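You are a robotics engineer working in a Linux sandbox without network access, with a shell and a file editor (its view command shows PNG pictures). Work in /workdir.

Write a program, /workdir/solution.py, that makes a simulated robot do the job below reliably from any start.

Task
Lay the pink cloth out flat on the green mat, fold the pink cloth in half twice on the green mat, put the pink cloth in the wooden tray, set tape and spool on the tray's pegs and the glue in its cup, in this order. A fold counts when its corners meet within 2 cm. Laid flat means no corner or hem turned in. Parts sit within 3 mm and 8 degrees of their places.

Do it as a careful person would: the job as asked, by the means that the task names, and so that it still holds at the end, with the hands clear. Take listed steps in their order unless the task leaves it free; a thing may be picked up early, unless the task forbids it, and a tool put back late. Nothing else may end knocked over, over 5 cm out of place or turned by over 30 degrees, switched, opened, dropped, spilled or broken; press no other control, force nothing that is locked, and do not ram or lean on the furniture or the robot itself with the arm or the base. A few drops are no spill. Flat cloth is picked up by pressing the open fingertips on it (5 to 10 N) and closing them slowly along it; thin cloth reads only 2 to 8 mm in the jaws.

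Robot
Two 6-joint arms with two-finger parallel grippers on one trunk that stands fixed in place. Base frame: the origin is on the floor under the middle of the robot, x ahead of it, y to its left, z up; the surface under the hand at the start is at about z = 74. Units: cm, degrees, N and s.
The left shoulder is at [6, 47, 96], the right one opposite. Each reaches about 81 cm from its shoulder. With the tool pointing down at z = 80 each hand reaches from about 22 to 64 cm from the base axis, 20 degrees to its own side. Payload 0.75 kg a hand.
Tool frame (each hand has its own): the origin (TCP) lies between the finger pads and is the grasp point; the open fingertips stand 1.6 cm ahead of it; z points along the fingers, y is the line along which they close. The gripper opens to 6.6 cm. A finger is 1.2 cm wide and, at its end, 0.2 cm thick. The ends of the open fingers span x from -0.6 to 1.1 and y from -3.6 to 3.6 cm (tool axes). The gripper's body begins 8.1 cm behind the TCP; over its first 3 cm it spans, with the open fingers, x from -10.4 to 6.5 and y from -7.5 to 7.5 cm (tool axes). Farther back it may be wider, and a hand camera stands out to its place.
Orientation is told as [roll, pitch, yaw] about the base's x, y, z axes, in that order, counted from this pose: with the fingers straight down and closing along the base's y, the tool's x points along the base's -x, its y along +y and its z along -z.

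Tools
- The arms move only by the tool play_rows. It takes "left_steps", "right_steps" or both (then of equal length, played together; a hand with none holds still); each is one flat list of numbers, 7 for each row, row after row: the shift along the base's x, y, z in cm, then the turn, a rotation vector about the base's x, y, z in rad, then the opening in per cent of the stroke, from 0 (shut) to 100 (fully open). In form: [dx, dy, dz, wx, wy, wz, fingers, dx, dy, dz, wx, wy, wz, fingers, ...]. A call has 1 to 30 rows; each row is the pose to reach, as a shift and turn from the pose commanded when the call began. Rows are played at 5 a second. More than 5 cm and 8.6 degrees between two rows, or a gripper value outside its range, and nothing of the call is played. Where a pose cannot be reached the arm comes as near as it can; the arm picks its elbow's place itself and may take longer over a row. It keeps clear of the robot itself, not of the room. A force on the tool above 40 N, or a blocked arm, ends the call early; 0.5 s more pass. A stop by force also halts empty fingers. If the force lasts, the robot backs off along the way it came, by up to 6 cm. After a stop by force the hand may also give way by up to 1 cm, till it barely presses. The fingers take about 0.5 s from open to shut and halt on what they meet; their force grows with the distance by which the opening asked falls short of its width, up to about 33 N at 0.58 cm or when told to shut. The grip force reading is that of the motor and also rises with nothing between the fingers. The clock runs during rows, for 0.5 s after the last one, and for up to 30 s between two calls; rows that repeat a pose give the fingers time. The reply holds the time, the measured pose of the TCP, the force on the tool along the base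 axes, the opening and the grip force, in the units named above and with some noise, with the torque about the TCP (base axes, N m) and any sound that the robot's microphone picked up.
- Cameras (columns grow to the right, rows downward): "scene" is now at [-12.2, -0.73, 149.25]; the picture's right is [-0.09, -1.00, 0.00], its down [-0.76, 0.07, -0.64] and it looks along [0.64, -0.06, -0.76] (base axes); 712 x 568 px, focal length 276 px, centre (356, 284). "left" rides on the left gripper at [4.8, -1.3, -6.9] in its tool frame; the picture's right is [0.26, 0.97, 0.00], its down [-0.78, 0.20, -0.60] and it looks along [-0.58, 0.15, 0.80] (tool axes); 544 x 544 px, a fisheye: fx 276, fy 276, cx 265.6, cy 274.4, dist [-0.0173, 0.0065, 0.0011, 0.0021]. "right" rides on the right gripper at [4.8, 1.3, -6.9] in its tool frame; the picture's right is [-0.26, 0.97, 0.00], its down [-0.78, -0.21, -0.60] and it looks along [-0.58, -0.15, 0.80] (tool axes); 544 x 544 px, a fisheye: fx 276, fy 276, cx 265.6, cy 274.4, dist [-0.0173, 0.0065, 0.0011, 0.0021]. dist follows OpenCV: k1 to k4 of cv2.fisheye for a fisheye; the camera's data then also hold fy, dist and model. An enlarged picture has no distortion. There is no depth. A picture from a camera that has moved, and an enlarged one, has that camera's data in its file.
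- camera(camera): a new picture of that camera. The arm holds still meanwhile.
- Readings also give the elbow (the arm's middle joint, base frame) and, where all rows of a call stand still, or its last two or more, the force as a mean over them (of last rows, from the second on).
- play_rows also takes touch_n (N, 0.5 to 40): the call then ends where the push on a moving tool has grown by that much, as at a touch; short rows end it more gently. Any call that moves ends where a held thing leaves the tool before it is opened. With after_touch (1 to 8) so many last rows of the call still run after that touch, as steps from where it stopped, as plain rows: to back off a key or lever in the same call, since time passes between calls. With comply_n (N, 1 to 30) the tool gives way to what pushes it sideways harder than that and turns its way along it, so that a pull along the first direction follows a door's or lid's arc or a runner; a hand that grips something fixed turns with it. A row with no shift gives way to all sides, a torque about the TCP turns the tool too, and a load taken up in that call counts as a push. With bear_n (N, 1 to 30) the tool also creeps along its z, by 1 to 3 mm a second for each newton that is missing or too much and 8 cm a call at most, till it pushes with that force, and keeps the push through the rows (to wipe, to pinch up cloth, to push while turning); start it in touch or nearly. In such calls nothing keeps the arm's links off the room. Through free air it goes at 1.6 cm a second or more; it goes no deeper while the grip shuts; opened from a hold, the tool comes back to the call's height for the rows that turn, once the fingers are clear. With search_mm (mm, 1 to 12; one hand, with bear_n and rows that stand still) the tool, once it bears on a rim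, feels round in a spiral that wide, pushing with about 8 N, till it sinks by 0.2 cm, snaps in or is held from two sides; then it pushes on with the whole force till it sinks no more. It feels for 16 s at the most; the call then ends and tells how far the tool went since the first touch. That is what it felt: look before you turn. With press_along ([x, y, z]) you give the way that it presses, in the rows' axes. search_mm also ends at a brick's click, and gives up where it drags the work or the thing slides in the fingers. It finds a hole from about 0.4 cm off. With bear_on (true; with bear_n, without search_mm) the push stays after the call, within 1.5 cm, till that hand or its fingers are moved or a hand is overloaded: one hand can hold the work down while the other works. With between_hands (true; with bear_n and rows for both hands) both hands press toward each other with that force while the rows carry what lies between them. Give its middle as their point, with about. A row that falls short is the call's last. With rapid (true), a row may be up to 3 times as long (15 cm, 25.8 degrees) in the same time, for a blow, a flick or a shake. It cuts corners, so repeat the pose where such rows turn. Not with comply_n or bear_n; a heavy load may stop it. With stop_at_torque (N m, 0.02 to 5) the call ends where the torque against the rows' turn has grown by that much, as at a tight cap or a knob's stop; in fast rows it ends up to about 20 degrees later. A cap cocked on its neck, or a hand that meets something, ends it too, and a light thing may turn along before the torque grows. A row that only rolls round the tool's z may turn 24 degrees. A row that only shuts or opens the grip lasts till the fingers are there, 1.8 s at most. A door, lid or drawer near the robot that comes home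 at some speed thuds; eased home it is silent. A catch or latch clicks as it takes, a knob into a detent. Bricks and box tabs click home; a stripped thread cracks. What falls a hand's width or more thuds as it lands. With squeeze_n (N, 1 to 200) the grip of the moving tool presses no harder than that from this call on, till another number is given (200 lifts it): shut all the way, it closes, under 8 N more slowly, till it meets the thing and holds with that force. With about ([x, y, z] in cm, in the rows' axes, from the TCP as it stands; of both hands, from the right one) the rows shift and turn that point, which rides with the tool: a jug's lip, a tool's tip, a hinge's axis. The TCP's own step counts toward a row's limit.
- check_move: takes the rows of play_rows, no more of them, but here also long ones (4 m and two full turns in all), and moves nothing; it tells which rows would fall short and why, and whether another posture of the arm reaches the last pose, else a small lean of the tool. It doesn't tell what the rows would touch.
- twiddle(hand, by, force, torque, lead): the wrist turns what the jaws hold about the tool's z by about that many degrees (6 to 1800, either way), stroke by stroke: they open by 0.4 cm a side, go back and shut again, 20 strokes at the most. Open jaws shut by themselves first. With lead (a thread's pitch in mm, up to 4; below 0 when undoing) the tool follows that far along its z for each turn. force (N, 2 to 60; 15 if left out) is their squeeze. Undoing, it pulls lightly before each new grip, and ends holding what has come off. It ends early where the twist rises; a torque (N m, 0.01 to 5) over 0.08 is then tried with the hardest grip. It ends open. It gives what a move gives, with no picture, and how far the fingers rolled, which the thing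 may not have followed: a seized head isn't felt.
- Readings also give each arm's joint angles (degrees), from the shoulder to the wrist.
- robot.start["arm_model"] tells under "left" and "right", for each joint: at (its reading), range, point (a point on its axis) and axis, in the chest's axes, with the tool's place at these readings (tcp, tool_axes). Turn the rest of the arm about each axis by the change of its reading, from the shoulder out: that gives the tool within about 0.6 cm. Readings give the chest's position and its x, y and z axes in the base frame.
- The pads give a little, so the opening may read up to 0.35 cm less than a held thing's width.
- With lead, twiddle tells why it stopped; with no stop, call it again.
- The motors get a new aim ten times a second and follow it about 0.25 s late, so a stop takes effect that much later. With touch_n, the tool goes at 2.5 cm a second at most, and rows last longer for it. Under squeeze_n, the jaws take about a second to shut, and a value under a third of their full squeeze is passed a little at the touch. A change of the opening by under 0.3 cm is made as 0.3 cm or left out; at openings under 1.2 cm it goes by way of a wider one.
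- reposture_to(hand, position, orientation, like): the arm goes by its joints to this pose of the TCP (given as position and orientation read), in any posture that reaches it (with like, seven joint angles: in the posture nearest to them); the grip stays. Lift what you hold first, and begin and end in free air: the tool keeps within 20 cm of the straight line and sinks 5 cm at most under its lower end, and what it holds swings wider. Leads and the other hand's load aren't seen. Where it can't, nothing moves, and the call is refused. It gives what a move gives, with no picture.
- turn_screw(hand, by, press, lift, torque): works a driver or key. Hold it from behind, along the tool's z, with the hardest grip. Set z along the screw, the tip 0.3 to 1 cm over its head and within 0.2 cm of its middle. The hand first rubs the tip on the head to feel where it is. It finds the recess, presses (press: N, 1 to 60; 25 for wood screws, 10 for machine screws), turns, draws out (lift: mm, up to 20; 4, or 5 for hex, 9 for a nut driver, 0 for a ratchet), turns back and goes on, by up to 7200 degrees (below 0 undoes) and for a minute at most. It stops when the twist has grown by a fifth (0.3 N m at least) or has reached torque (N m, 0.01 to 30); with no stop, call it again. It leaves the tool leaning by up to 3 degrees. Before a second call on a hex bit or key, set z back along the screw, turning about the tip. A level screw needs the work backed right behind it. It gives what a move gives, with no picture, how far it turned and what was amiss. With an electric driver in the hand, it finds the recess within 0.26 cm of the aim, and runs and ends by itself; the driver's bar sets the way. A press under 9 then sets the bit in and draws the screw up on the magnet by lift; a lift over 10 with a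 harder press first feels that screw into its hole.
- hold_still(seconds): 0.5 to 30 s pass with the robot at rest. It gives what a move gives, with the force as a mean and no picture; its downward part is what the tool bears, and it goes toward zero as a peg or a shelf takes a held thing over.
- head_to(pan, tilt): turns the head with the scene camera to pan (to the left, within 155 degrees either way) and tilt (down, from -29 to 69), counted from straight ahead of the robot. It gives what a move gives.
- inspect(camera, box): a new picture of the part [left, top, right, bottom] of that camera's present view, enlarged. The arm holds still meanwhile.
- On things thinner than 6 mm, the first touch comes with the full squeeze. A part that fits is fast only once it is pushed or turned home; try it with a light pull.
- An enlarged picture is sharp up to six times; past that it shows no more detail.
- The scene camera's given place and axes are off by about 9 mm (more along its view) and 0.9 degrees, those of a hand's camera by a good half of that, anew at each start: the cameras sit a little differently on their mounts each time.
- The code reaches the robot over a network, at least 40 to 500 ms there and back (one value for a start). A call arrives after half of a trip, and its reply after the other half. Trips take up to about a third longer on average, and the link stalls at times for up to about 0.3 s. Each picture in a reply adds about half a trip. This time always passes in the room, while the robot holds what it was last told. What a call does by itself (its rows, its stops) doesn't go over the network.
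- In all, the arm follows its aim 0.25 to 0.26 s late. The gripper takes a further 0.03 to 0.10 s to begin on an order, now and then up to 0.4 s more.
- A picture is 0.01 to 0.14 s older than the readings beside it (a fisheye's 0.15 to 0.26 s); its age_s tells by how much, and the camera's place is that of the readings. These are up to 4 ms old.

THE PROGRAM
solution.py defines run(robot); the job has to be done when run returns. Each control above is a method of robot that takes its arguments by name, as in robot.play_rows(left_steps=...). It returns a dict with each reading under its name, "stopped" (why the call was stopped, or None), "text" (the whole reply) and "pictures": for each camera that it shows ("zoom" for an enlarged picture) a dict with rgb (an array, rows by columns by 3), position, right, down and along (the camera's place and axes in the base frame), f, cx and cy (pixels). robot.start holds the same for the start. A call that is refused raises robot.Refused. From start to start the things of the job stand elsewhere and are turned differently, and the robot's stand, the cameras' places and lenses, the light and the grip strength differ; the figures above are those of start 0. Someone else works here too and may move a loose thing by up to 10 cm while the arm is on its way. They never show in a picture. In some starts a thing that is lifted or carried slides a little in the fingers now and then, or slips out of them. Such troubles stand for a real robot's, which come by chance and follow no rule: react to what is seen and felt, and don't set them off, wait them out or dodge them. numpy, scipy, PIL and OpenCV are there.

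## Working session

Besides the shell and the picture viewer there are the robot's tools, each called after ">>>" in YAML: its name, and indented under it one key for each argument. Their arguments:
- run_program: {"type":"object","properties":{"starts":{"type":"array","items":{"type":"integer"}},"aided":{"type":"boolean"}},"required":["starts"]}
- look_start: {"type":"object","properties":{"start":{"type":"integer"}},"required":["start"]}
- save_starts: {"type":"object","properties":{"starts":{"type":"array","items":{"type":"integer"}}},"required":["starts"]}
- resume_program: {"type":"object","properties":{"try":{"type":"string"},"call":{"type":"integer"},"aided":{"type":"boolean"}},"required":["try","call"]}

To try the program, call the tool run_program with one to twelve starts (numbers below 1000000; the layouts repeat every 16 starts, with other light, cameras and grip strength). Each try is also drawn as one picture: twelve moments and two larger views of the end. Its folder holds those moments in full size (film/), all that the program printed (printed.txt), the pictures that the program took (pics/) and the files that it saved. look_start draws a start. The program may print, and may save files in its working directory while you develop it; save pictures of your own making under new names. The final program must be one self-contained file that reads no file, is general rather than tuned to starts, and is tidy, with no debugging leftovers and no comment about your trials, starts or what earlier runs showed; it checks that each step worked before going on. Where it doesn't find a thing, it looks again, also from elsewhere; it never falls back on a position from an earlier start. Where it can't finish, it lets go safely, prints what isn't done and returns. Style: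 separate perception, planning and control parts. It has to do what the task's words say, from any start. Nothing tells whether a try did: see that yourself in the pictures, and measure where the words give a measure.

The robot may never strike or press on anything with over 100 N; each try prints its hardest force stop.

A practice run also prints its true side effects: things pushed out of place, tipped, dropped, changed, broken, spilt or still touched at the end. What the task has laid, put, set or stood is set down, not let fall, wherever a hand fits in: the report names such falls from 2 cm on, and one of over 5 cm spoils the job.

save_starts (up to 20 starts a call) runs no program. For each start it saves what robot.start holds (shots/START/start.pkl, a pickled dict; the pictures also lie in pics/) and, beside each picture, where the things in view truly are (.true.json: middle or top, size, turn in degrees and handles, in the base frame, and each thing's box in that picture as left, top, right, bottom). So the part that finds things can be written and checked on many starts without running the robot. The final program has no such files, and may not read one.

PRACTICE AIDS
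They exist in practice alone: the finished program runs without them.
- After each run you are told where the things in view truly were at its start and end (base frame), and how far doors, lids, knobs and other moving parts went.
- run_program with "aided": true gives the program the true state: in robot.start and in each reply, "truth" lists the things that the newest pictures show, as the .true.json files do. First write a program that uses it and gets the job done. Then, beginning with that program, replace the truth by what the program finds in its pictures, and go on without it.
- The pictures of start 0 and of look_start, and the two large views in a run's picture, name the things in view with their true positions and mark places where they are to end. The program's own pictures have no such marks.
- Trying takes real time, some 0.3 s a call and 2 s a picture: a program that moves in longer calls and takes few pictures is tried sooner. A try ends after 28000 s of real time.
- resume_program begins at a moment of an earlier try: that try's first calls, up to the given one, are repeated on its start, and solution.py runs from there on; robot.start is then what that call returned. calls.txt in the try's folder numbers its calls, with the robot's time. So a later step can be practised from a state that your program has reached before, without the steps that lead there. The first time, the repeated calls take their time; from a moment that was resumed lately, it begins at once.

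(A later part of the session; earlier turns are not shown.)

```bash
cd /workdir; for d in runs/161_start*; do grep -h "folded?\|STOWED" $d/log.txt | sed -E "s/cover.*TRUE/TRUE/; s/^/${d: -2} /; s/ +/ /g" ; done | cut -c1-170
```

```text
16 [156 323s] folded? 1 flaw 0.54 rough 0.00 TRUE gap 1.2 far-near L [-0.8 0.9 -0.2] R [ 0. 0.1 -0.5]
16 [163 346s] folded? 1 flaw 0.51 rough 0.00 TRUE gap 1.2 far-near L [-0.9 -0.8 -0.1] R [ 0. 0. -0.6]
16 [186 391s] folded? 1 flaw 0.47 rough 0.00 TRUE gap 0.8 far-near L [ 0. -0.6 -0.5] R [ 0.3 -0.2 -0.6]
16 [209 436s] folded? 1 flaw 0.22 rough 0.00 TRUE gap 1.0 far-near L [ 0.2 -0.2 -0.3] R [ 0.7 -0.3 -0.6]
16 [262 535s] folded? 2 flaw 0.75 rough 0.03 TRUE gap 0.9 far-near L [ 0.8 -0.2 -0.2] R [ 0.6 -0.5 -0.1] L-R [0. 0.2 0. ]
16 [265 535s] STOWED False gap 0.9 [[0.4, -0.0, -0.1], [-0.4, 0.2, 0.1], [-0.3, 0.2, 0.0], [0.3, -0.3, -0.1]]
16 [283 579s] folded? 2 flaw 1.36 rough 0.03 TRUE gap 1.9 far-near L [0.2 1. 0.1] R [ 0. 0.6 -0.3] L-R [ 1. -0.8 0.2]
16 [289 592s] STOWED True gap 1.9 [[0.6, 0.1, 0.1], [0.4, -0.9, 0.1], [-0.5, 0.1, 0.1], [-0.5, 0.7, -0.3]]
18 [228 499s] folded? 1 flaw 0.70 rough 0.01 TRUE gap 0.4 far-near L [-0.2 0.3 0. ] R [ 0.1 0. -0.1]
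18 [235 522s] folded? 1 flaw 0.54 rough 0.01 TRUE gap 0.3 far-near L [-0.3 -0.1 -0.1] R [ 0.1 0. -0.1]
18 [288 626s] folded? 2 flaw 1.53 rough 0.03 TRUE gap 3.3 far-near L [ 1.8 -1.3 -0.3] R [ 0.1 0. -0.1] L-R [ 1.2 -1.8 0.1]
18 [291 626s] STOWED False gap 3.3 [[1.5, -1.6, -0.1], [-0.3, -0.3, 0.2], [-0.7, 0.9, 0.0], [-0.6, 0.9, -0.1]]
18 [309 667s] folded? 2 flaw 3.94 rough 0.16 TRUE gap 4.6 far-near L [ 1.2 2.6 -0.2] R [-0.3 0.2 -0.1] L-R [ 3.7 -0.1 0. ]
18 [315 680s] STOWED True gap 4.6 [[2.5, 1.2, -0.1], [1.3, -1.4, 0.1], [-1.7, -0.0, 0.0], [-2.0, 0.1, -0.1]]
21 [209 425s] folded? 1 flaw 0.62 rough 0.01 TRUE gap 1.1 far-near L [-1.1 0.3 0. ] R [-0.6 0.1 -0.2]
21 [216 445s] folded? 1 flaw 0.40 rough 0.01 TRUE gap 1.3 far-near L [-0.4 -1.2 0. ] R [-0.1 -0.7 -0.2]
21 [270 535s] folded? 2 flaw 1.10 rough 0.01 TRUE gap 1.7 far-near L [ 0.4 -1.3 0. ] R [ 0.1 -0.7 0. ] L-R [ 0.7 -0.3 0.2]
21 [273 535s] STOWED False gap 1.7 [[0.6, -0.8, 0.1], [0.2, 0.5, 0.1], [-0.4, 0.5, -0.1], [-0.3, -0.2, -0.1]]
21 [290 569s] folded? 2 flaw 1.17 rough 0.16 TRUE gap 2.4 far-near L [ 0.9 0.4 -0.2] R [0.2 0.1 0. ] L-R [1.3 1.4 0. ]
21 [296 579s] STOWED True gap 2.4 [[1.1, 0.9, -0.1], [0.2, 0.5, 0.1], [-0.7, -0.7, -0.0], [-0.5, -0.6, -0.0]]
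23 [217 464s] folded? 1 flaw 0.72 rough 0.04 TRUE gap 2.2 far-near L [-1.7 -0.6 -0.5] R [2.1 0.8 0. ]
23 [224 486s] folded? 1 flaw 0.69 rough 0.03 TRUE gap 1.9 far-near L [ 0.3 -1.8 -0.6] R [-0.2 1.8 -0.1]
23 [247 530s] folded? 1 flaw 0.68 rough 0.01 TRUE gap 1.9 far-near L [ 0.3 -1.6 -0.9] R [ 0.4 0.5 -0.1]
23 [318 664s] folded? 2 flaw 0.66 rough 0.02 TRUE gap 2.0 far-near L [-1.2 -1.5 0.4] R [ 0.7 -0.6 -0.1] L-R [-0.4 -0.7 0.1]
23 [321 664s] STOWED False gap 2.0 [[-0.8, -1.1, 0.3], [0.4, 0.4, -0.1], [-0.1, 0.6, -0.0], [0.6, 0.0, -0.1]]
23 [339 703s] folded? 2 flaw 0.58 rough 0.09 TRUE gap 2.8 far-near L [ 1.6 -1.1 0.4] R [ 0.3 0.7 -0.1] L-R [ 1.6 -0.6 0.2]
23 [345 715s] STOWED True gap 2.8 [[1.6, -0.9, 0.3], [0.0, 0.2, -0.1], [-1.0, -0.1, -0.1], [-0.7, 0.6, -0.2]]
28 [162 372s] folded? 1 flaw 0.86 rough 0.01 TRUE gap 1.0 far-near L [-0.2 0.1 0. ] R [-0.2 1. 0. ]
28 [169 395s] folded? 1 flaw 0.31 rough 0.01 TRUE gap 0.9 far-near L [-0.2 -0.2 0. ] R [-0.9 -0.1 0. ]
28 [192 443s] folded? 1 flaw 0.85 rough 0.01 TRUE gap 0.7 far-near L [-0.1 -0.3 -0.1] R [-0.6 -0.3 -0.1]
28 [245 546s] folded? 2 flaw 6.12 rough 0.02 TRUE gap 9.5 far-near L [-0.3 -1.3 0. ] R [-0.5 0.1 0. ] L-R [ 5.7 -6.8 0. ]
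28 [388 890s] folded? 1 flaw 0.67 rough 0.01 TRUE gap 0.9 far-near L [-0.5 0.7 0. ] R [ 0.1 0.5 -0.1]
28 [395 914s] folded? 1 flaw 0.40 rough 0.01 TRUE gap 0.8 far-near L [-0.7 -0.3 -0.1] R [-0.4 0.1 0. ]
28 [418 970s] folded? 1 flaw 0.38 rough 0.01 TRUE gap 2.1 far-near L [ 0. 2.1 -0.1] R [ 0.6 -0.6 0.1]
28 [440 1016s] folded? 1 flaw 1.17 rough 0.03 TRUE gap 1.5 far-near L [-0.4 0.8 -0.7] R [ 1.2 -0.8 0.3]
28 [497 1135s] folded? 2 flaw 28.87 rough 0.46 TRUE gap 17.3 far-near L [ 3.8 -0.6 -3.6] R [1.1 1.5 0. ] L-R [-2.7 -9.9 11. ]
31 [268 598s] folded? 1 flaw 0.29 rough 0.01 TRUE gap 1.0 far-near L [-0.1 0.6 -0.8] R [ 0.2 0.5 -0.1]
31 [275 622s] folded? 1 flaw 0.71 rough 0.00 TRUE gap 1.0 far-near L [-0.6 -0.1 -0.8] R [-0.4 0.3 -0.1]
31 [298 670s] folded? 1 flaw 1.02 rough 0.00 TRUE gap 1.2 far-near L [-0.2 -0.3 -1.1] R [-0.2 0.2 -0.1]
31 [321 718s] folded? 1 flaw 0.81 rough 0.01 TRUE gap 1.1 far-near L [-0.1 -0.1 -1.1] R [-0.3 0.1 0. ]
31 [328 736s] folded? 1 flaw 1.28 rough 0.02 TRUE gap 1.0 far-near L [-0.2 -0.2 -1. ] R [-0.3 0.1 -0.1]
31 [351 789s] folded? 1 flaw 0.80 rough 0.01 TRUE gap 1.0 far-near L [ 0.1 -0.3 -1. ] R [-0.2 0.1 -0.1]
31 [358 807s] folded? 1 flaw 0.82 rough 0.01 TRUE gap 1.0 far-near L [-0.1 -0.3 -1. ] R [-0.2 0.1 -0.1]
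```

```bash
cd /workdir; wc -l src/*.py; ls runs | tail -20
```

```text
   299 src/10_base.py
   268 src/20_cloth_vision.py
   174 src/30_part_vision.py
   178 src/40_arm.py
   284 src/50_plan.py
    59 src/55_part_plan.py
   316 src/60_control.py
   407 src/70_spread.py
   206 src/75_fold.py
   125 src/90_parts.py
    33 src/95_job.py
  2349 total
153_start2
154_start2
155_start2
156_start2
157_start2
158_start2
159_start2
160_start2
161_start16
161_start17
161_start18
161_start19
161_start20
161_start21
161_start22
161_start23
161_start25
161_start26
161_start28
161_start31
```

```bash
cd /workdir; cat src/70_spread.py src/95_job.py
```

```text
# ======================================================================== the job: cloth

class ClothHands:
    """Finds the cloth, takes hold of it and lets go of it."""

    def __init__(self, rig):
        self.rig = rig

    def holding(self):
        return [side for side in SIDES if self.rig.holds(side)]

    def look(self):
        """The cloth's outline; where it is missing or cut off, the free hands leave and the view widens."""
        rig, centre = self.rig, np.array([47.0, 12.0])
        outline = find_cloth(rig.table_view(centre, (27.0, 48.0)), centre, 60.0)
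        if outline is None or np.abs(outline.points - centre)[:, 1].max() > 47.0:
            rig.park(*[side for side in SIDES if side not in self.holding()])
            outline = find_cloth(rig.table_view(centre * [1, 0], (40.0, 75.0)), centre * [1, 0], 75.0)
        if outline is None:
            raise Trouble("the cloth is not in view")
        return outline

    def hover(self, outline, places, opening):
        """Takes hands to just over these places, and makes sure that a loose cloth still lies as it did."""
        rig, loose = self.rig, not self.holding()
        rig.follow({side: rig.way_up(side, MAT_Z + 9.0) + [place.moved(9.0 * UP), place.moved(3.0 * UP)]
                    for side, place in places.items()}, opening=opening)
        if loose:
            now = find_cloth(rig.table_view(outline.middle, 32.0), outline.middle, 36.0)
            if now is not None and not outline.holds(now, 1.3):
                raise Trouble("the cloth has been moved")

    def take(self, outline, grips):
        """Takes the cloth with these grips, which are of one kind; tells whether all their hands hold it."""
        self.hover(outline, {grip.side: grip.stand for grip in grips}, PINCH_WIDTH)
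        self.gather(grips)
        if grips[0].blade is None:
            return self.lift([grip.side for grip in grips], 3.0)
        strokes, flat = self.face_arches(grips)
        if flat:
            again = [grip.firmer() for grip in flat]
            self.rig.follow({grip.side: [self.rig.place(grip.side).moved(3.0 * UP), grip.stand.moved(4.0 * UP)]
                             for grip in again}, opening=PINCH_WIDTH)
            self.gather(again)
            strokes.update(self.face_arches(again)[0])
        self.slide_in(strokes)
        return all(self.shut_at_corner(grip, strokes[grip.side]) for grip in grips)

    def gather(self, grips):
        rig, sides, gathering = self.rig, [grip.side for grip in grips], grips[0].gathering
        rig.follow({grip.side: [grip.stand.moved(0.5 * UP)] for grip in grips}, speed=1.2, settle=1)
        rig.gather(sides, gathering.width, gathering.force)
        if 0.0 < gathering.width < 1.8:
            rig.fingers(sides, ARCH_WIDTH - 0.2)

    def see_bite(self, grip):
        rig, side = self.rig, grip.side
        return find_bite(rig.hand_view(side), rig.lower_tip(side), rig.pose(side)[1], grip.nook)

    def stroke_for(self, grip):
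        """The stroke under the arch that a hand has just raised; it runs higher where it has to mount the mat."""
        rig, nook = self.rig, grip.nook
        edge = nook.point((rig.tips(grip.side)[:2] - nook.xy) @ nook.along, 0.3)
        levels = [rig.level_at(edge + depth * nook.inward) for depth in (-2.0, BITE)]
        return Stroke(grip.blade, edge, nook.inward, max(levels) + 0.2 * (levels[0] < levels[1]))

    def face_arches(self, grips):
        """Hands that have just raised arches lean over before them and look.

        Returns their strokes, and the grips whose arch has not stayed up.
        """
        rig, strokes, flat = self.rig, {grip.side: self.stroke_for(grip) for grip in grips}, []
        rig.follow({side: [rig.place(side).moved(4.0 * UP),
                           stroke.place(-3.0, 5.0, 0.0)._replace(roll=stroke.blade.roll / 5)]
                    for side, stroke in strokes.items()}, speed=1.5, opening=ARCH_WIDTH)
        self.glide(strokes, ((-3.5, 2.5), (-2.0, 0.7)), speed=2.0, settle=2)
        for grip in grips:
            stroke = strokes[grip.side]
            mouth = find_mouth(rig.hand_view(grip.side), at(stroke.edge, stroke.floor), stroke.inward)
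            strokes[grip.side] = stroke._replace(edge=mouth.xy)
            if not mouth.is_open() and grip.gathering != CREASE:
                flat.append(grip)
        return strokes, flat

    def glide(self, strokes, steps, **options):
        """Takes the lower fingers through steps of depth and height; the height is counted from that of skimming."""
        paths = {side: [stroke.place(depth, stroke.skim() + height, BLADE_WIDTH) for depth, height in steps]
                 for side, stroke in strokes.items()}
        return self.rig.follow(paths, opening=BLADE_WIDTH, **options)

    def slide_in(self, strokes):
        """The lower fingers cross the edge along the floor; one that catches goes on a little higher."""
        rig = self.rig
        stopped = self.glide(strokes, ((-1.8, 0.5), (-1.2, 0.0), (0.6, 0.0)), speed=0.5, touch_n=22.0, may_stop=True)
        if stopped:
            caught = [side for side in strokes if side in stopped] or list(strokes)
        else:
            caught = [side for side, stroke in strokes.items()
                      if (stroke.point(0.6) - rig.lower_tip(side)[:2]) @ stroke.inward > 1.2]
        if caught:
            rig.follow({side: [rig.place(side).moved(0.8 * UP)] for side in caught}, speed=0.5)
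            strokes = {side: stroke._replace(floor=stroke.floor + 0.3 * (side in caught))
                       for side, stroke in strokes.items()}
            self.glide(strokes, ((0.6, 0.0),), speed=0.5, may_stop=True)
        self.glide(strokes, ((BITE - 0.3, 0.25),), speed=0.8, settle=1)

    def shut_at_corner(self, grip, stroke):
        """Slides a finger along under the edge till the tail is short enough, and shuts the hand there.

        That pushes the arch ahead of it, which may lengthen the tail; so a grip that has to be exact looks twice.
        """
        rig, side, nook, floor = self.rig, grip.side, grip.nook, stroke.floor - MAT_Z
        xy = stroke.point(BITE - 0.3) + 0.3 * nook.inward
        sweep = (xy - nook.xy) @ nook.along - grip.tail
        if grip.exact:
            sweep = np.clip(self.see_bite(grip).tail - TAIL, sweep - 1.2, sweep + 1.0)
        xy = xy - sweep * nook.along
        rig.go(side, grip.blade.place(xy, floor + 0.6, BLADE_WIDTH), speed=0.8, settle=1)
        if grip.exact:
            bite = self.see_bite(grip)
            shift = np.clip(1.2 - bite.cover, 0.0, 0.8) * nook.inward - np.clip(bite.tail - TAIL - 0.2, 0.0, 2.5) * nook.along
            if norm(shift) > 0.5:
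                xy = xy + shift
                rig.go(side, grip.blade.place(xy, floor + 0.6, BLADE_WIDTH), speed=0.8, settle=1)
        rig.go(side, *[grip.blade.place(xy, floor + 0.8, width) for width in (2.0, 1.0)], opening=2.0, speed=0.8)
        rig.shut(side)
        return rig.holds(side)

    def slide_round(self, outline, places):
        """Shut fingertips press lightly on the cloth and slide it; places tells where they are from 0 to 1 of the way."""
        rig, pressing = self.rig, dict(bear_n=2.0, press_along=DOWNWARD)
        self.hover(outline, places(0.0), 0.0)
        rig.follow({side: [place.moved(1.1 * UP)] for side, place in places(0.0).items()}, speed=1.2, settle=1)
        rig.fingers(SIDES, *[0.0] * 9, **pressing)
        steps = [places(u) for u in np.linspace(0.0, 1.0, 7)[1:]]
        rig.follow({side: [step[side].at_height(rig.tips(side)[2]) for step in steps] for side in SIDES}, speed=1.3, **pressing)
        rig.park(*SIDES)

    def lift(self, sides, height):
        """Lifts hands that have just shut on the cloth; tells whether they all hold it."""
        rig = self.rig
        rig.follow({side: [rig.place(side).moved(height * UP)] for side in sides}, speed=1.5, may_stop=True)
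        return all(rig.holds(side) for side in sides)

    def release(self, *sides, park=True, gap=1.4):
        """Opens the fingers; those of a hand that is rolled over open only by a gap, and are drawn out backward."""
        rig = self.rig
        rolled = [side for side in sides if abs(rig.aim[side].roll) > 20.0]
        for group, opening in (([side for side in sides if side not in rolled], PINCH_WIDTH),
                               ([side for side in rolled if rig.opening[side] < gap], gap)):
            if group:
                rig.fingers(group, opening)
        if rolled:
            backs = {side: -unit(rig.pose(side)[1][:2, 2]) for side in rolled}
            rig.follow({side: [rig.place(side).moved(at(d * back, z)) for d, z in ((2.0, 1.0), (4.0, 2.0), (6.0, 6.0))]
                        for side, back in backs.items()}, speed=1.2, may_stop=True)
        if park:
            rig.park(*sides)

    def lay_off(self, pair):
        """Lets go of two corners that have been set down, and sees to it that they lie flat."""
        places = {side: self.rig.place(side) for side in SIDES}
        self.release(*SIDES, park=False)
        self.smooth_corners(places, pair.heading)
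        self.rig.park(*SIDES)

    def smooth_corners(self, places, heading):
        """Shut fingers brush outward over the corners that they held from these places, and press them down."""
        steps = ((-1.0, 6.0), (-1.0, 2.0), (1.7, 1.3))
        self.rig.follow({side: [place.moved(at(out * toward(heading + SIGN[side] * 50.0), 0.0)).at_height(MAT_Z + z)
                                for out, z in steps] for side, place in places.items()}, opening=0.0, speed=1.5, settle=1)
        self.rig.fingers(SIDES, *[0.0] * 9, bear_n=2.0, press_along=DOWNWARD)

    def put_down(self):
        """Lowers whatever the hands still hold, away from the table's edge, and lets go of it."""
        rig, held = self.rig, self.holding()
        height = max((rig.tips(side)[2] - MAT_Z for side in held), default=0.0)
        if height > 4.0:
            ahead = np.clip(56.0 - min(rig.tips(side)[0] for side in held), 0.0, height) * (height > 17.0)
            paths = {}
            for side in held:
                place = rig.place(side)
                aside = SIGN[side] * max(8.0 - SIGN[side] * place.p[1], 0.0) * (len(held) == 1 and ahead > 0.0)
                paths[side] = [place.moved([0.3 * ahead, 0.3 * aside, -0.15 * height]),
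                               place.moved([ahead, aside, 0.0]).at_height(MAT_Z + 3.0)._replace(tilt=0.0)]
            rig.follow(paths, may_stop=True)
        self.release(*SIDES)


class Pair:
    """Two upright hands on the cloth, which move like the ends of one bar so that the cloth is never twisted.

    The bar's heading is the way that it faces with the left hand on its left. The drape is the way
    in which the cloth leaves the hands: 0 is ahead, 90 downward and 180 backward.
    """
    drape = 90.0

    def __init__(self, rig):
        self.rig = rig
        left, right = (rig.tips(side)[:2] for side in SIDES)
        self.middle, self.heading, self.span = (left + right) / 2, bearing(left - right) - 90.0, norm(left - right)
        self.offsets = {side: rig.aim[side].heading - self.heading for side in SIDES}

    def hand_place(self, side, p, heading, drape):
        return self.rig.arms[side].allowed(Place(p, heading + self.offsets[side]))

    def places(self, middle, height, drape=90.0, heading=None):
        heading = self.heading if heading is None else heading
        return {side: self.hand_place(side, at(middle + SIGN[side] * toward(heading + 90.0) * self.span / 2, MAT_Z + height),
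                                      heading, drape) for side in SIDES}

    def follow(self, *steps, **options):
        self.rig.follow({side: [step[side] for step in steps] for side in SIDES}, **options)
        if not all(self.rig.holds(side) for side in SIDES):
            raise Trouble("the cloth has slipped out")

    def hang(self, middle, height, most):
        """Lifts the cloth clear of the table, turns the bar square to the mat, and draws the cloth taut."""
        turning = wrap(self.rig.mat.yaw - self.heading)
        steps = [self.places(self.middle + u * (middle - self.middle), np.interp(u, (0, 1), (12.0, height)),
                             np.interp(u, (-0.3, 0.7), (self.drape, 90.0)), self.heading + u * turning)
                 for u in (0.1, 0.35, 0.7, 1.0)]
        self.heading += turning
        self.follow({side: self.rig.place(side).moved(4.0 * UP) for side in SIDES}, *steps, speed=3.0, settle=1)
        self.stretch(middle, height, most)

    def stretch(self, middle, height, most):
        """Draws the hands apart until the cloth between them is taut, or this long.

        A first short move takes up the joints' friction, which would pass for the cloth's pull.
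        """
        rig = self.rig
        for span, options in ((self.span + 1.2, {}), (most, {"touch_n": 5.0})):
            if self.span < most - 0.3:
                self.span = min(span, most)
                paths = {side: [place] for side, place in self.places(middle, height).items()}
                if rig.follow(paths, speed=0.45, may_stop=True, **options):
                    self.span = norm(rig.tips("left") - rig.tips("right")) - 0.7
                    return


class LeaningPair(Pair):
    """Two hands that hold the corners of one end by their faces; they lean outward and turn over with the cloth."""

    def __init__(self, rig, body):
        """Body is the way along the side hems from the corners that are held."""
        super().__init__(rig)
        self.drape = 0.0 if toward(self.heading) @ body > 0 else 180.0

    def hand_place(self, side, p, heading, drape):
        return sideways_place(side, p, heading, max(drape - self.drape, -60.0))

    def advance(self, goal, *steps, **options):
        """Goes forward and down; each step tells how far short of the goal the held end is, its height and its drape."""
        self.follow(*[self.places(goal - short * toward(self.heading), height, drape) for short, height, drape in steps],
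                    settle=1, **options)

    def set_down(self, goal, *steps):
        self.advance(goal, *steps, (0.5, 3.0, 160.0), speed=1.7)
        self.advance(goal, (0.0, 1.8, 160.0), speed=1.0)


class Spreader(ClothHands):
    """Opens the cloth out by hanging it up and laying it down as a trail, from better grips each time."""
    # The way down on which the free hem is only just dragged, so that it cannot tuck itself under.
    DESCENT = ((34.5, 32.5, 90.0), (31.0, 31.0, 90.0), (27.0, 29.0, 90.0), (21.0, 25.0, 93.0), (15.0, 20.0, 98.0),
               (9.5, 13.5, 110.0), (5.5, 8.8, 130.0), (2.5, 5.5, 148.0))
    DRIFT = np.array([0.6, 1.0])  # how far beyond its aim the cloth comes to lie
    ONE_LAYER = 0.215            # the most that a single layer reads between the fingers

    def __init__(self, rig, folded):
        super().__init__(rig)
        self.goal = room_on_mat(rig.mat, (47.0, -2.0), CLOTH / 2)
        self.preferred = unit([1.0, 1.0]) * folded       # where a folded cloth has its open corners
        self.lays = 0            # lays from two hands since the cloth was last taken as a heap
        self.near_misses = 0     # lays that left the cloth nearly flat
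        self.misses = 0          # failed tries in a row at taking an end
        self.clean = []          # the hands that hold a corner and nothing else, the latest last

    def run(self):
        """Works on the cloth until it lies flat on the mat."""
        for _ in range(60):
            try:
                sheet = Sheet(self.look(), self.rig.mat)
                if self.is_flat(sheet) and self.is_placed(sheet):
                    return
                if self.rig.haste() > 1.0:
                    break
                self.work_on(sheet)
            except Trouble as trouble:
                print("spreading:", trouble)
                self.put_down()
        raise Trouble("the cloth does not lie flat")

    def is_flat(self, sheet):
        """Handling leaves creases, so that small flaws count for less after several lays."""
        return sheet.flaw_as_open() < min(0.8 + 0.15 * self.near_misses, 1.6)

    def is_placed(self, sheet):
        rig = self.rig
        return (sheet.extent < MAT_HALF and norm(sheet.corners.mean(0) - self.goal) < 5.0
                and all(plan_bite(rig.room(side), sheet.outline, near_nook(sheet, side)) for side in SIDES))

    def work_on(self, sheet):
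        is_open = sheet.cover > (0.45 if self.lays else 0.6) and self.lays < (10 if sheet.cover > 0.85 else 5)
        grips = is_open and end_grips({side: self.rig.room(side) for side in SIDES}, sheet.outline, self.misses)
        if grips:
            self.lays, self.misses = self.lays + 1, self.misses + 1
            self.lay_from_end(sheet.outline, grips)
            self.near_misses, self.misses = self.near_misses + (sheet.flaw_as_open() < 2.5), 0
        else:
            self.lays, self.misses, self.clean = 0, 0, []
            self.find_diagonal(sheet.outline)
            self.find_end()
            self.lays = 1

    def take_one_of(self, sides, outline, find):
        """One of these hands takes the cheapest grip that find offers and that is new; returns that hand."""
        tried = []
        for _ in range(4):
            grip = cheapest(grip.costing(12.0 * sum(map(grip.resembles, tried)))
                            for side in sides for grip in find(self.rig.room(side), outline))
            if grip is None:
                break
            tried.append(grip)
            self.clean = [side for side in self.clean if side != grip.side and self.rig.holds(side)]
            if self.take(outline, [grip]):
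                thin = self.rig.width(grip.side) < self.rig.empty[grip.side] + self.ONE_LAYER
                self.clean += [grip.side] * bool(grip.blade and grip.tail < ASKEW_TAIL and thin)
                return grip.side
            self.release(grip.side)
            outline = self.look()
        raise Trouble("the hand found no hold")

    def trail(self, side):
        """Hangs the cloth from one hand and lays it down behind that hand; returns its outline."""
        rig, sign = self.rig, SIGN[side]
        top, low = np.array([27.0, -sign * 13.0, 123.0]), np.array([67.0, sign * 13.0, MAT_Z + 2.0])
        top, low = (Place(p, -sign * 35.0) for p in (top, low))
        upright = rig.arms[side].upright(rig.place(side)).moved(8.0 * UP)
        rig.go(side, upright, upright.at_height(max(upright.p[2], 100.0)), top, settle=3)
        rig.go(side, low.moved(at(4.0 * unit((top.p - low.p)[:2]), 1.5)), low, speed=3.0)
        outline = self.look()
        if not rig.holds(side) or outline.depth(low.p) < -12.0:
            raise Trouble("the cloth has slipped out")
        return outline

    def find_diagonal(self, outline):
        """Passes the trail's tip from hand to hand until they hold it far apart, one of them by a corner alone."""
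        side = self.take_one_of(SIDES, outline, lambda room, o: heap_grips(room, o, self.preferred))
        self.preferred = np.zeros(2)
        for trails, least in enumerate((30.0, 30.0, 27.0, 25.0, 25.0)):
            outline, held = self.trail(side), self.rig.tips(side)[:2]
            length = norm(far_tip(outline, held).xy - held)
            if length < least:
                self.release(side)
                outline = self.look()
            tail = ASKEW_TAIL if self.clean and length > CLOTH + 4.0 else LOOSE_TAIL
            side = self.take_one_of([hand for hand in SIDES if hand not in self.holding()], outline,
                                    lambda room, o: tip_grips(room, o, held, tail))
            if len(self.holding()) == 2:
                if self.clean or trails >= 2:
                    self.clean = self.clean or [side]
                    return
                self.release(OTHER[side])
        raise Trouble("the cloth stays bunched")

    def lay_roughly(self, most):
        """Hangs the cloth from both hands, at most this far apart, and lays it down behind them."""
        pair = Pair(self.rig)
        pair.hang(np.array([32.0, 0.0]), CLOTH + 1.0, most)
        pair.follow(pair.places(np.array([25.0, 0.0]), CLOTH), settle=4)
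        pair.follow(*[pair.places(np.array([x, 0.0]), z) for x, z in ((33.0, 30.0), (44.0, 22.0), (57.0, 8.0), (64.0, 2.0))],
                    speed=2.5)
        if pair.span < 19.0:
            raise Trouble("the hands hold the cloth too close together")

    def find_end(self):
        """Lays the cloth from both hands; one keeps its corner and the other takes a trailing one, until a whole end trails."""
        rig, keeper = self.rig, self.clean[-1]
        for lays in range(4):
            picker = OTHER[keeper]
            self.lay_roughly(CLOTH + 3.0)
            outline, held, other = self.look(), rig.tips(keeper)[:2], rig.tips(picker)[:2]
            if lays == 3 or (outline.area > 0.5 * CLOTH ** 2 and any(abs(facing) > 140.0 for facing, _ in open_ends(outline))):
                break
            self.release(picker, park=False)
            self.take_one_of([picker], outline, lambda room, o: trailing_grips(room, o, held, other))
            keeper = self.clean[-1] if self.clean else picker
        self.release(*SIDES)

    def lay_from_end(self, outline, grips):
        """Hangs the cloth from both corners of one end, and lays it down so that it is drawn smooth at the last."""
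        if not self.take(outline, grips):
            raise Trouble("a corner is not in the hand")
        if grips[0].blade is None:
            self.lay_roughly(CLOTH - 2.5)
            self.release(*SIDES)
            return
        pair, ahead = LeaningPair(self.rig, grips[0].nook.along), toward(self.rig.mat.yaw)
        end = self.goal + (CLOTH / 2 - TAIL) * ahead - self.DRIFT
        pair.hang(end - 31.0 * ahead, CLOTH + 1.5, CLOTH - 2.5)
        pair.follow(pair.places(end - 37.5 * ahead, CLOTH + 1.0), speed=2.0, settle=4)
        pair.set_down(end, *self.DESCENT)
        self.lay_off(pair)


# ======================================================================== the whole job

def fold_and_stow(rig, todo):
    """Takes the cloth through its steps; where one fails, the cloth is spread out afresh."""
    steps = list(todo)
    for tries in range(15):
        todo[:] = steps
        Spreader(rig, folded=tries > 0).run()
        todo.pop(0)
        try:
            Folder(rig).run()
            todo.pop(0)
            Stower(rig).run()
            todo.pop(0)
            return
        except (Spoilt, Trouble) as trouble:
            print("starting over with the cloth:", trouble)
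            ClothHands(rig).put_down()
    raise Trouble("the cloth keeps failing")


def run(robot):
    rig = Rig(robot)
    todo = ["lay the cloth out flat", "fold it twice", "put it in the tray", "set tape, spool and glue"]
    try:
        rig.calibrate()
        fold_and_stow(rig, todo)
        Setter(rig).run()
    except (Trouble, robot.Refused) as trouble:
        print(f"gave up ({trouble}); not done: {', '.join(todo)}")
        rig.let_go_safely()
```

```bash
cd /workdir; cat src/75_fold.py
```

```text
class Folder(ClothHands):
    """Folds the open cloth into a strip, and the strip into a packet."""
    BORNE = (1.7, 1.25, 1.55)                # the flaw that is borne after no, one and two folds
    OPEN_BERTHS = (6.5, 7.8, 5.8, 8.6)       # where the strip's arches are raised, try by try
    CREASE_BERTHS = (6.0, 7.8, 5.2)

    def checked(self, folds, leeway=1.0):
        """How the cloth lies, if it is folded truly this often."""
        sheet = Sheet(self.look(), self.rig.mat)
        leeway = max(leeway, np.interp(self.rig.haste(), (0.85, 0.9), (1.0, 1.5)))
        if (sheet.flaw_as_folded(folds) if folds else sheet.flaw_as_open()) > leeway * self.BORNE[folds]:
            raise Spoilt(f"the cloth does not lie true after {folds} folds")
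        if sheet.extent > MAT_HALF + 0.3 and folds != 1:
            raise Spoilt("the cloth is not on the mat")
        return sheet

    def attempt(self, step, folds):
        """Does a step on the cloth, which is folded this often; again after a mishap that only dented its edge."""
        for tries in range(4):
            sheet = self.checked(folds, 1.8 if tries else 1.0)
            try:
                return step(sheet, tries)
            except Trouble as trouble:
                print("folding:", trouble)
                self.put_down()
        raise Spoilt("the cloth could not be picked up")

    def run(self):
        self.attempt(self.fold_once, 0)
        self.attempt(self.fold_again, 1)
        self.checked(2)

    def near_grips(self, sheet, berth):
        grips = [plan_bite(self.rig.room(side), sheet.outline, near_nook(sheet, side), berth) for side in SIDES]
        if not all(grips):
            raise Spoilt("the cloth is out of place")
        return grips

    def fold_once(self, sheet, tries):
        if not self.take(sheet.outline, self.near_grips(sheet, ARCH_BERTH + 1.2 * (tries % 2))):
            raise Trouble("a corner is not in the hand")
        self.turn_over(sheet, self.overhangs(sheet), 0.5, (0.6, -0.4))

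    def fold_again(self, strip, tries):
        """Turns the strip lengthwise, takes its near end, and turns that over onto the far end."""
        goal = room_on_mat(self.rig.mat, (46.5, -3.0), (CLOTH / 2, CLOTH / 4))
        if norm(strip.corners.mean(0) - goal) > 2.5 or strip.sides[0] < strip.sides[1]:
            self.turn_strip(strip, goal)
            strip = self.checked(1, 1.4)
        left, right = self.near_grips(strip, self.CREASE_BERTHS[0])
        self.take_open_corner(strip.outline, left, self.OPEN_BERTHS[tries])
        self.take_creased_corner(strip.outline, right)
        self.turn_over(strip, self.overhangs(strip), 0.8, (0.6, 0.0))

    def take_open_corner(self, outline, grip, berth):
        """Takes the strip's two loose corners, and lifts them a little to see that neither stays behind."""
        rig, side, nook = self.rig, grip.side, grip.nook
        if not self.take(outline, [regathered(rig.arms[side], outline, grip, berth, TWO_EDGES)]):
            raise Trouble("the open corner is not in the hand")
        start = rig.place(side)
        rig.go(side, start.moved(at(2.0 * nook.along + 1.2 * nook.inward, 5.0)), speed=1.5, settle=1)
        left_behind = self.look().depth(start.p[:2] - 0.7 * TAIL * nook.along) > -2.2
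        rig.go(side, start.moved(at(-0.5 * left_behind * nook.inward, 0.0)), speed=1.5, settle=1)
        if left_behind:
            raise Trouble("a layer is not in the hand")

    def take_creased_corner(self, outline, grip):
        for berth in self.CREASE_BERTHS:
            if self.take(outline, [regathered(self.rig.arms[grip.side], outline, grip, berth, CREASE)]):
                return
            self.release(grip.side, park=False)
            outline = self.look()
        raise Trouble("the creased corner is not in the hand")

    def turn_strip(self, strip, goal):
        """Slides the strip to the goal, its crease to the right."""
        middle, k = strip.corners.mean(0), int(strip.sides[0] > strip.sides[1])
        way = bearing(strip.middles[k] - strip.middles[k + 2]) % 360.0

        def places(u):
            now = way + u * (180.0 + self.rig.mat.yaw - way)
            return {side: Place(at(middle + u * (goal - middle) + SIGN[side] * (11.0 + 0.3 * u) * toward(now), MAT_Z),
                                now - (260.0 if side == "left" else 90.0)) for side in SIDES}

        self.slide_round(strip.outline, places)

    def overhangs(self, sheet):
        """For each hand that has just taken a near corner, how far that stands out backward and outward."""
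        rig, middle = self.rig, sheet.corners.mean(0)
        view, overhangs = rig.table_view(sheet.middles[1], (8.0, sheet.sides[1] / 2 + 5.0)), []
        for side in SIDES:
            nook, tips = near_nook(sheet, side), rig.tips(side)
            outline = find_cloth(view, middle, 30.0, tips[2])
            seen = outline.overhang(tips[:2], -nook.along, -nook.inward) if outline else None
            overhangs.append(np.array([TAIL, BITE - 0.5]) if seen is None else np.clip(seen, 0.5, (4.5, 3.2)))
        return overhangs

    def turn_over(self, sheet, overhangs, left_weight, excess):
        """Lifts the near end, which draws the cloth straight, sees where the far end then lies, and lays it on that.

        The weight tells how much the left corner counts where both cannot be met. The excess, forward and
        to the left, makes up for what the uppermost layer draws back when the packet is taken to the tray.
        """
        rig = self.rig
        pair = LeaningPair(rig, toward(rig.mat.yaw))
        pair.span = min(sheet.sides[1], CLOTH) - 1.22 * (overhangs[0][1] + overhangs[1][1]) - 0.1

        def far_end(corners):
            """The bar's middle and heading with the held corners on these far ones."""
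            across = unit(corners[0] - corners[1])
            left, right = (corner - tail * toward(bearing(across) - 90.0) - SIGN[side] * 1.15 * bite * across
                           for side, corner, (tail, bite) in zip(SIDES, corners, overhangs))
            half = unit(left - right) * pair.span / 2
            return left_weight * (left - half) + (1.0 - left_weight) * (right + half) + excess, bearing(half) - 90.0

        axis = bearing(sheet.middles[3] - sheet.middles[1])
        left, right = (near_nook(sheet, side).point(*overhang) for side, overhang in zip(SIDES, overhangs))
        heading = bearing(left - right) - 90.0
        raised = far_end(sheet.corners[[0, 3]])[0] - (CLOTH - 3.0) * toward(axis)
        pair.follow(pair.places(pair.middle, 5.0, 15.0), pair.places((pair.middle + raised) / 2, 9.5, 40.0, heading),
                    pair.places(raised, 15.0, 70.0, heading), speed=1.7, settle=2)
        corners = find_far_corners(self.look(), axis, sheet.sides[3])
        goal, pair.heading = far_end(corners)
        pair.advance(goal, (13.0, 13.0, 100.0), (7.0, 9.5, 125.0), (2.5, 5.5, 148.0), speed=1.7)
        corners = [find_corner(rig.hand_view(side), corner, toward(pair.heading), toward(pair.heading + SIGN[side] * 90.0))
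                   for side, corner in zip(SIDES, corners)]
        goal, pair.heading = far_end(corners)
        pair.set_down(goal)
        self.lay_off(pair)


class Stower(ClothHands):
    """Pinches the packet's closed corner, which ties its layers together, and draws it into the tray."""
    SIDE = "right"
    DEPTH = 3.7                  # from the corner to the pinch
    HIGH = 4.6
    # In the tray's frame: x, y, height and heading. The bend swings the trailing packet square to the tray.
    WAY_IN = ((-3.0, 12.0, HIGH, 95.0), (-4.0, -2.0, HIGH, 92.0), (-2.5, -5.5, HIGH, 100.0), (3.2, -6.4, 3.6, 125.0),
              (5.9, -6.5, 1.8, 135.0))

    def run(self):
        rig = self.rig
        way = rig.mat.yaw + 45.0                 # from the closed corner to the packet's middle
        for _ in range(5):
            rig.survey()
            outline = self.look()
            if not outline.is_packet():
                break
            if self.is_stowed():
                return
            try:
                self.take_packet(Sheet(outline, Frame(outline.middle, way - 45.0)))
                try:
                    self.draw_in()
                finally:
                    way = rig.aim[self.SIDE].heading
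            except Trouble as trouble:
                print("stowing:", trouble)
            self.put_down()
        self.fetch(self.look())
        raise Spoilt("the cloth does not lie folded in the tray")

    def is_stowed(self):
        tray = self.rig.tray
        outline = find_cloth(self.rig.table_view(tray.origin, 22.0), tray.origin, 22.0, TRAY_Z + 0.4)
        return bool(outline) and outline.is_packet() and np.abs(tray.to_local(outline.points)).max() < TRAY_HALF + 0.8

    def take_packet(self, packet):
        rig, corner = self.rig, packet.corners[2]
        way = bearing(packet.corners.mean(0) - corner)
        stand = plan_touch(rig.arms[self.SIDE], corner + self.DEPTH * toward(way), way)
        if stand is None or abs(np.abs(rig.tray.to_local(stand.p)).max() - TRAY_HALF) < 3.6:
            raise Trouble("the packet's corner is not free")
        if not self.take(packet.outline, [Grip(self.SIDE, stand.at_height(rig.level_at(stand.p)))]):
            raise Trouble("the packet is not in the hand")

    def draw_in(self):
        """The hand always moves away from the packet, which trails on the table and over the rim."""
        rig, side, start = self.rig, self.SIDE, self.rig.place(self.SIDE)
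        middle, (_, y) = start.p[:2] + 8.5 * toward(start.heading), rig.tray.to_local(start.p)
        if y > TRAY_HALF + 10.0:
            turning = wrap(100.0 - start.heading)
            rig.go(side, *[Place(at(middle - (9.2 + 7.0 * u) * toward(start.heading + u * turning), MAT_Z + self.HIGH),
                                 start.heading + 0.8 * u * turning) for u in (0.3, 0.65, 1.0)], speed=1.5)
            rig.tray = find_tray(rig.table_view(rig.tray.origin, 30.0), rig.tray.origin) or rig.tray
        steps = [step for step in self.WAY_IN[:-1] if step[1] < y - 3.0] + [self.WAY_IN[-1]]
        rig.go(side, *[Place(at(rig.tray.to_base(step[:2]), MAT_Z + step[2]), rig.tray.yaw + step[3]) for step in steps],
               speed=1.4, settle=1)
        rig.fingers([side], 4.5)
        rig.go(side, rig.place(side).moved(7.0 * UP), speed=1.5)

    def fetch(self, outline):
        """Takes a cloth that lies badly in or by the tray back to the mat."""
        rig, side, tray = self.rig, self.SIDE, self.rig.tray
        if np.abs(tray.to_local(outline.points)).max(1).min() > TRAY_HALF + 4.0:
            return
        spots = np.mgrid[-7.0:7.1:1.0, -7.0:30.1:1.0].reshape(2, -1).T
        spots = tray.to_base(spots[np.abs(spots[:, 1] - TRAY_HALF) > 5.0])
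        spot = max(spots, key=outline.depth)
        place = plan_touch(rig.arms[side], spot, tray.yaw)
        if place and outline.depth(spot) > 0.0 and self.take(outline, [Grip(side, place.moved(0.6 * UP))]):
            over_mat = Place(at(rig.mat.origin, MAT_Z + 30.0), tray.yaw)
            rig.go(side, rig.place(side).at_height(over_mat.p[2]), over_mat, over_mat.moved([0.0, -6.0, -26.0]), may_stop=True)
        self.put_down()
```

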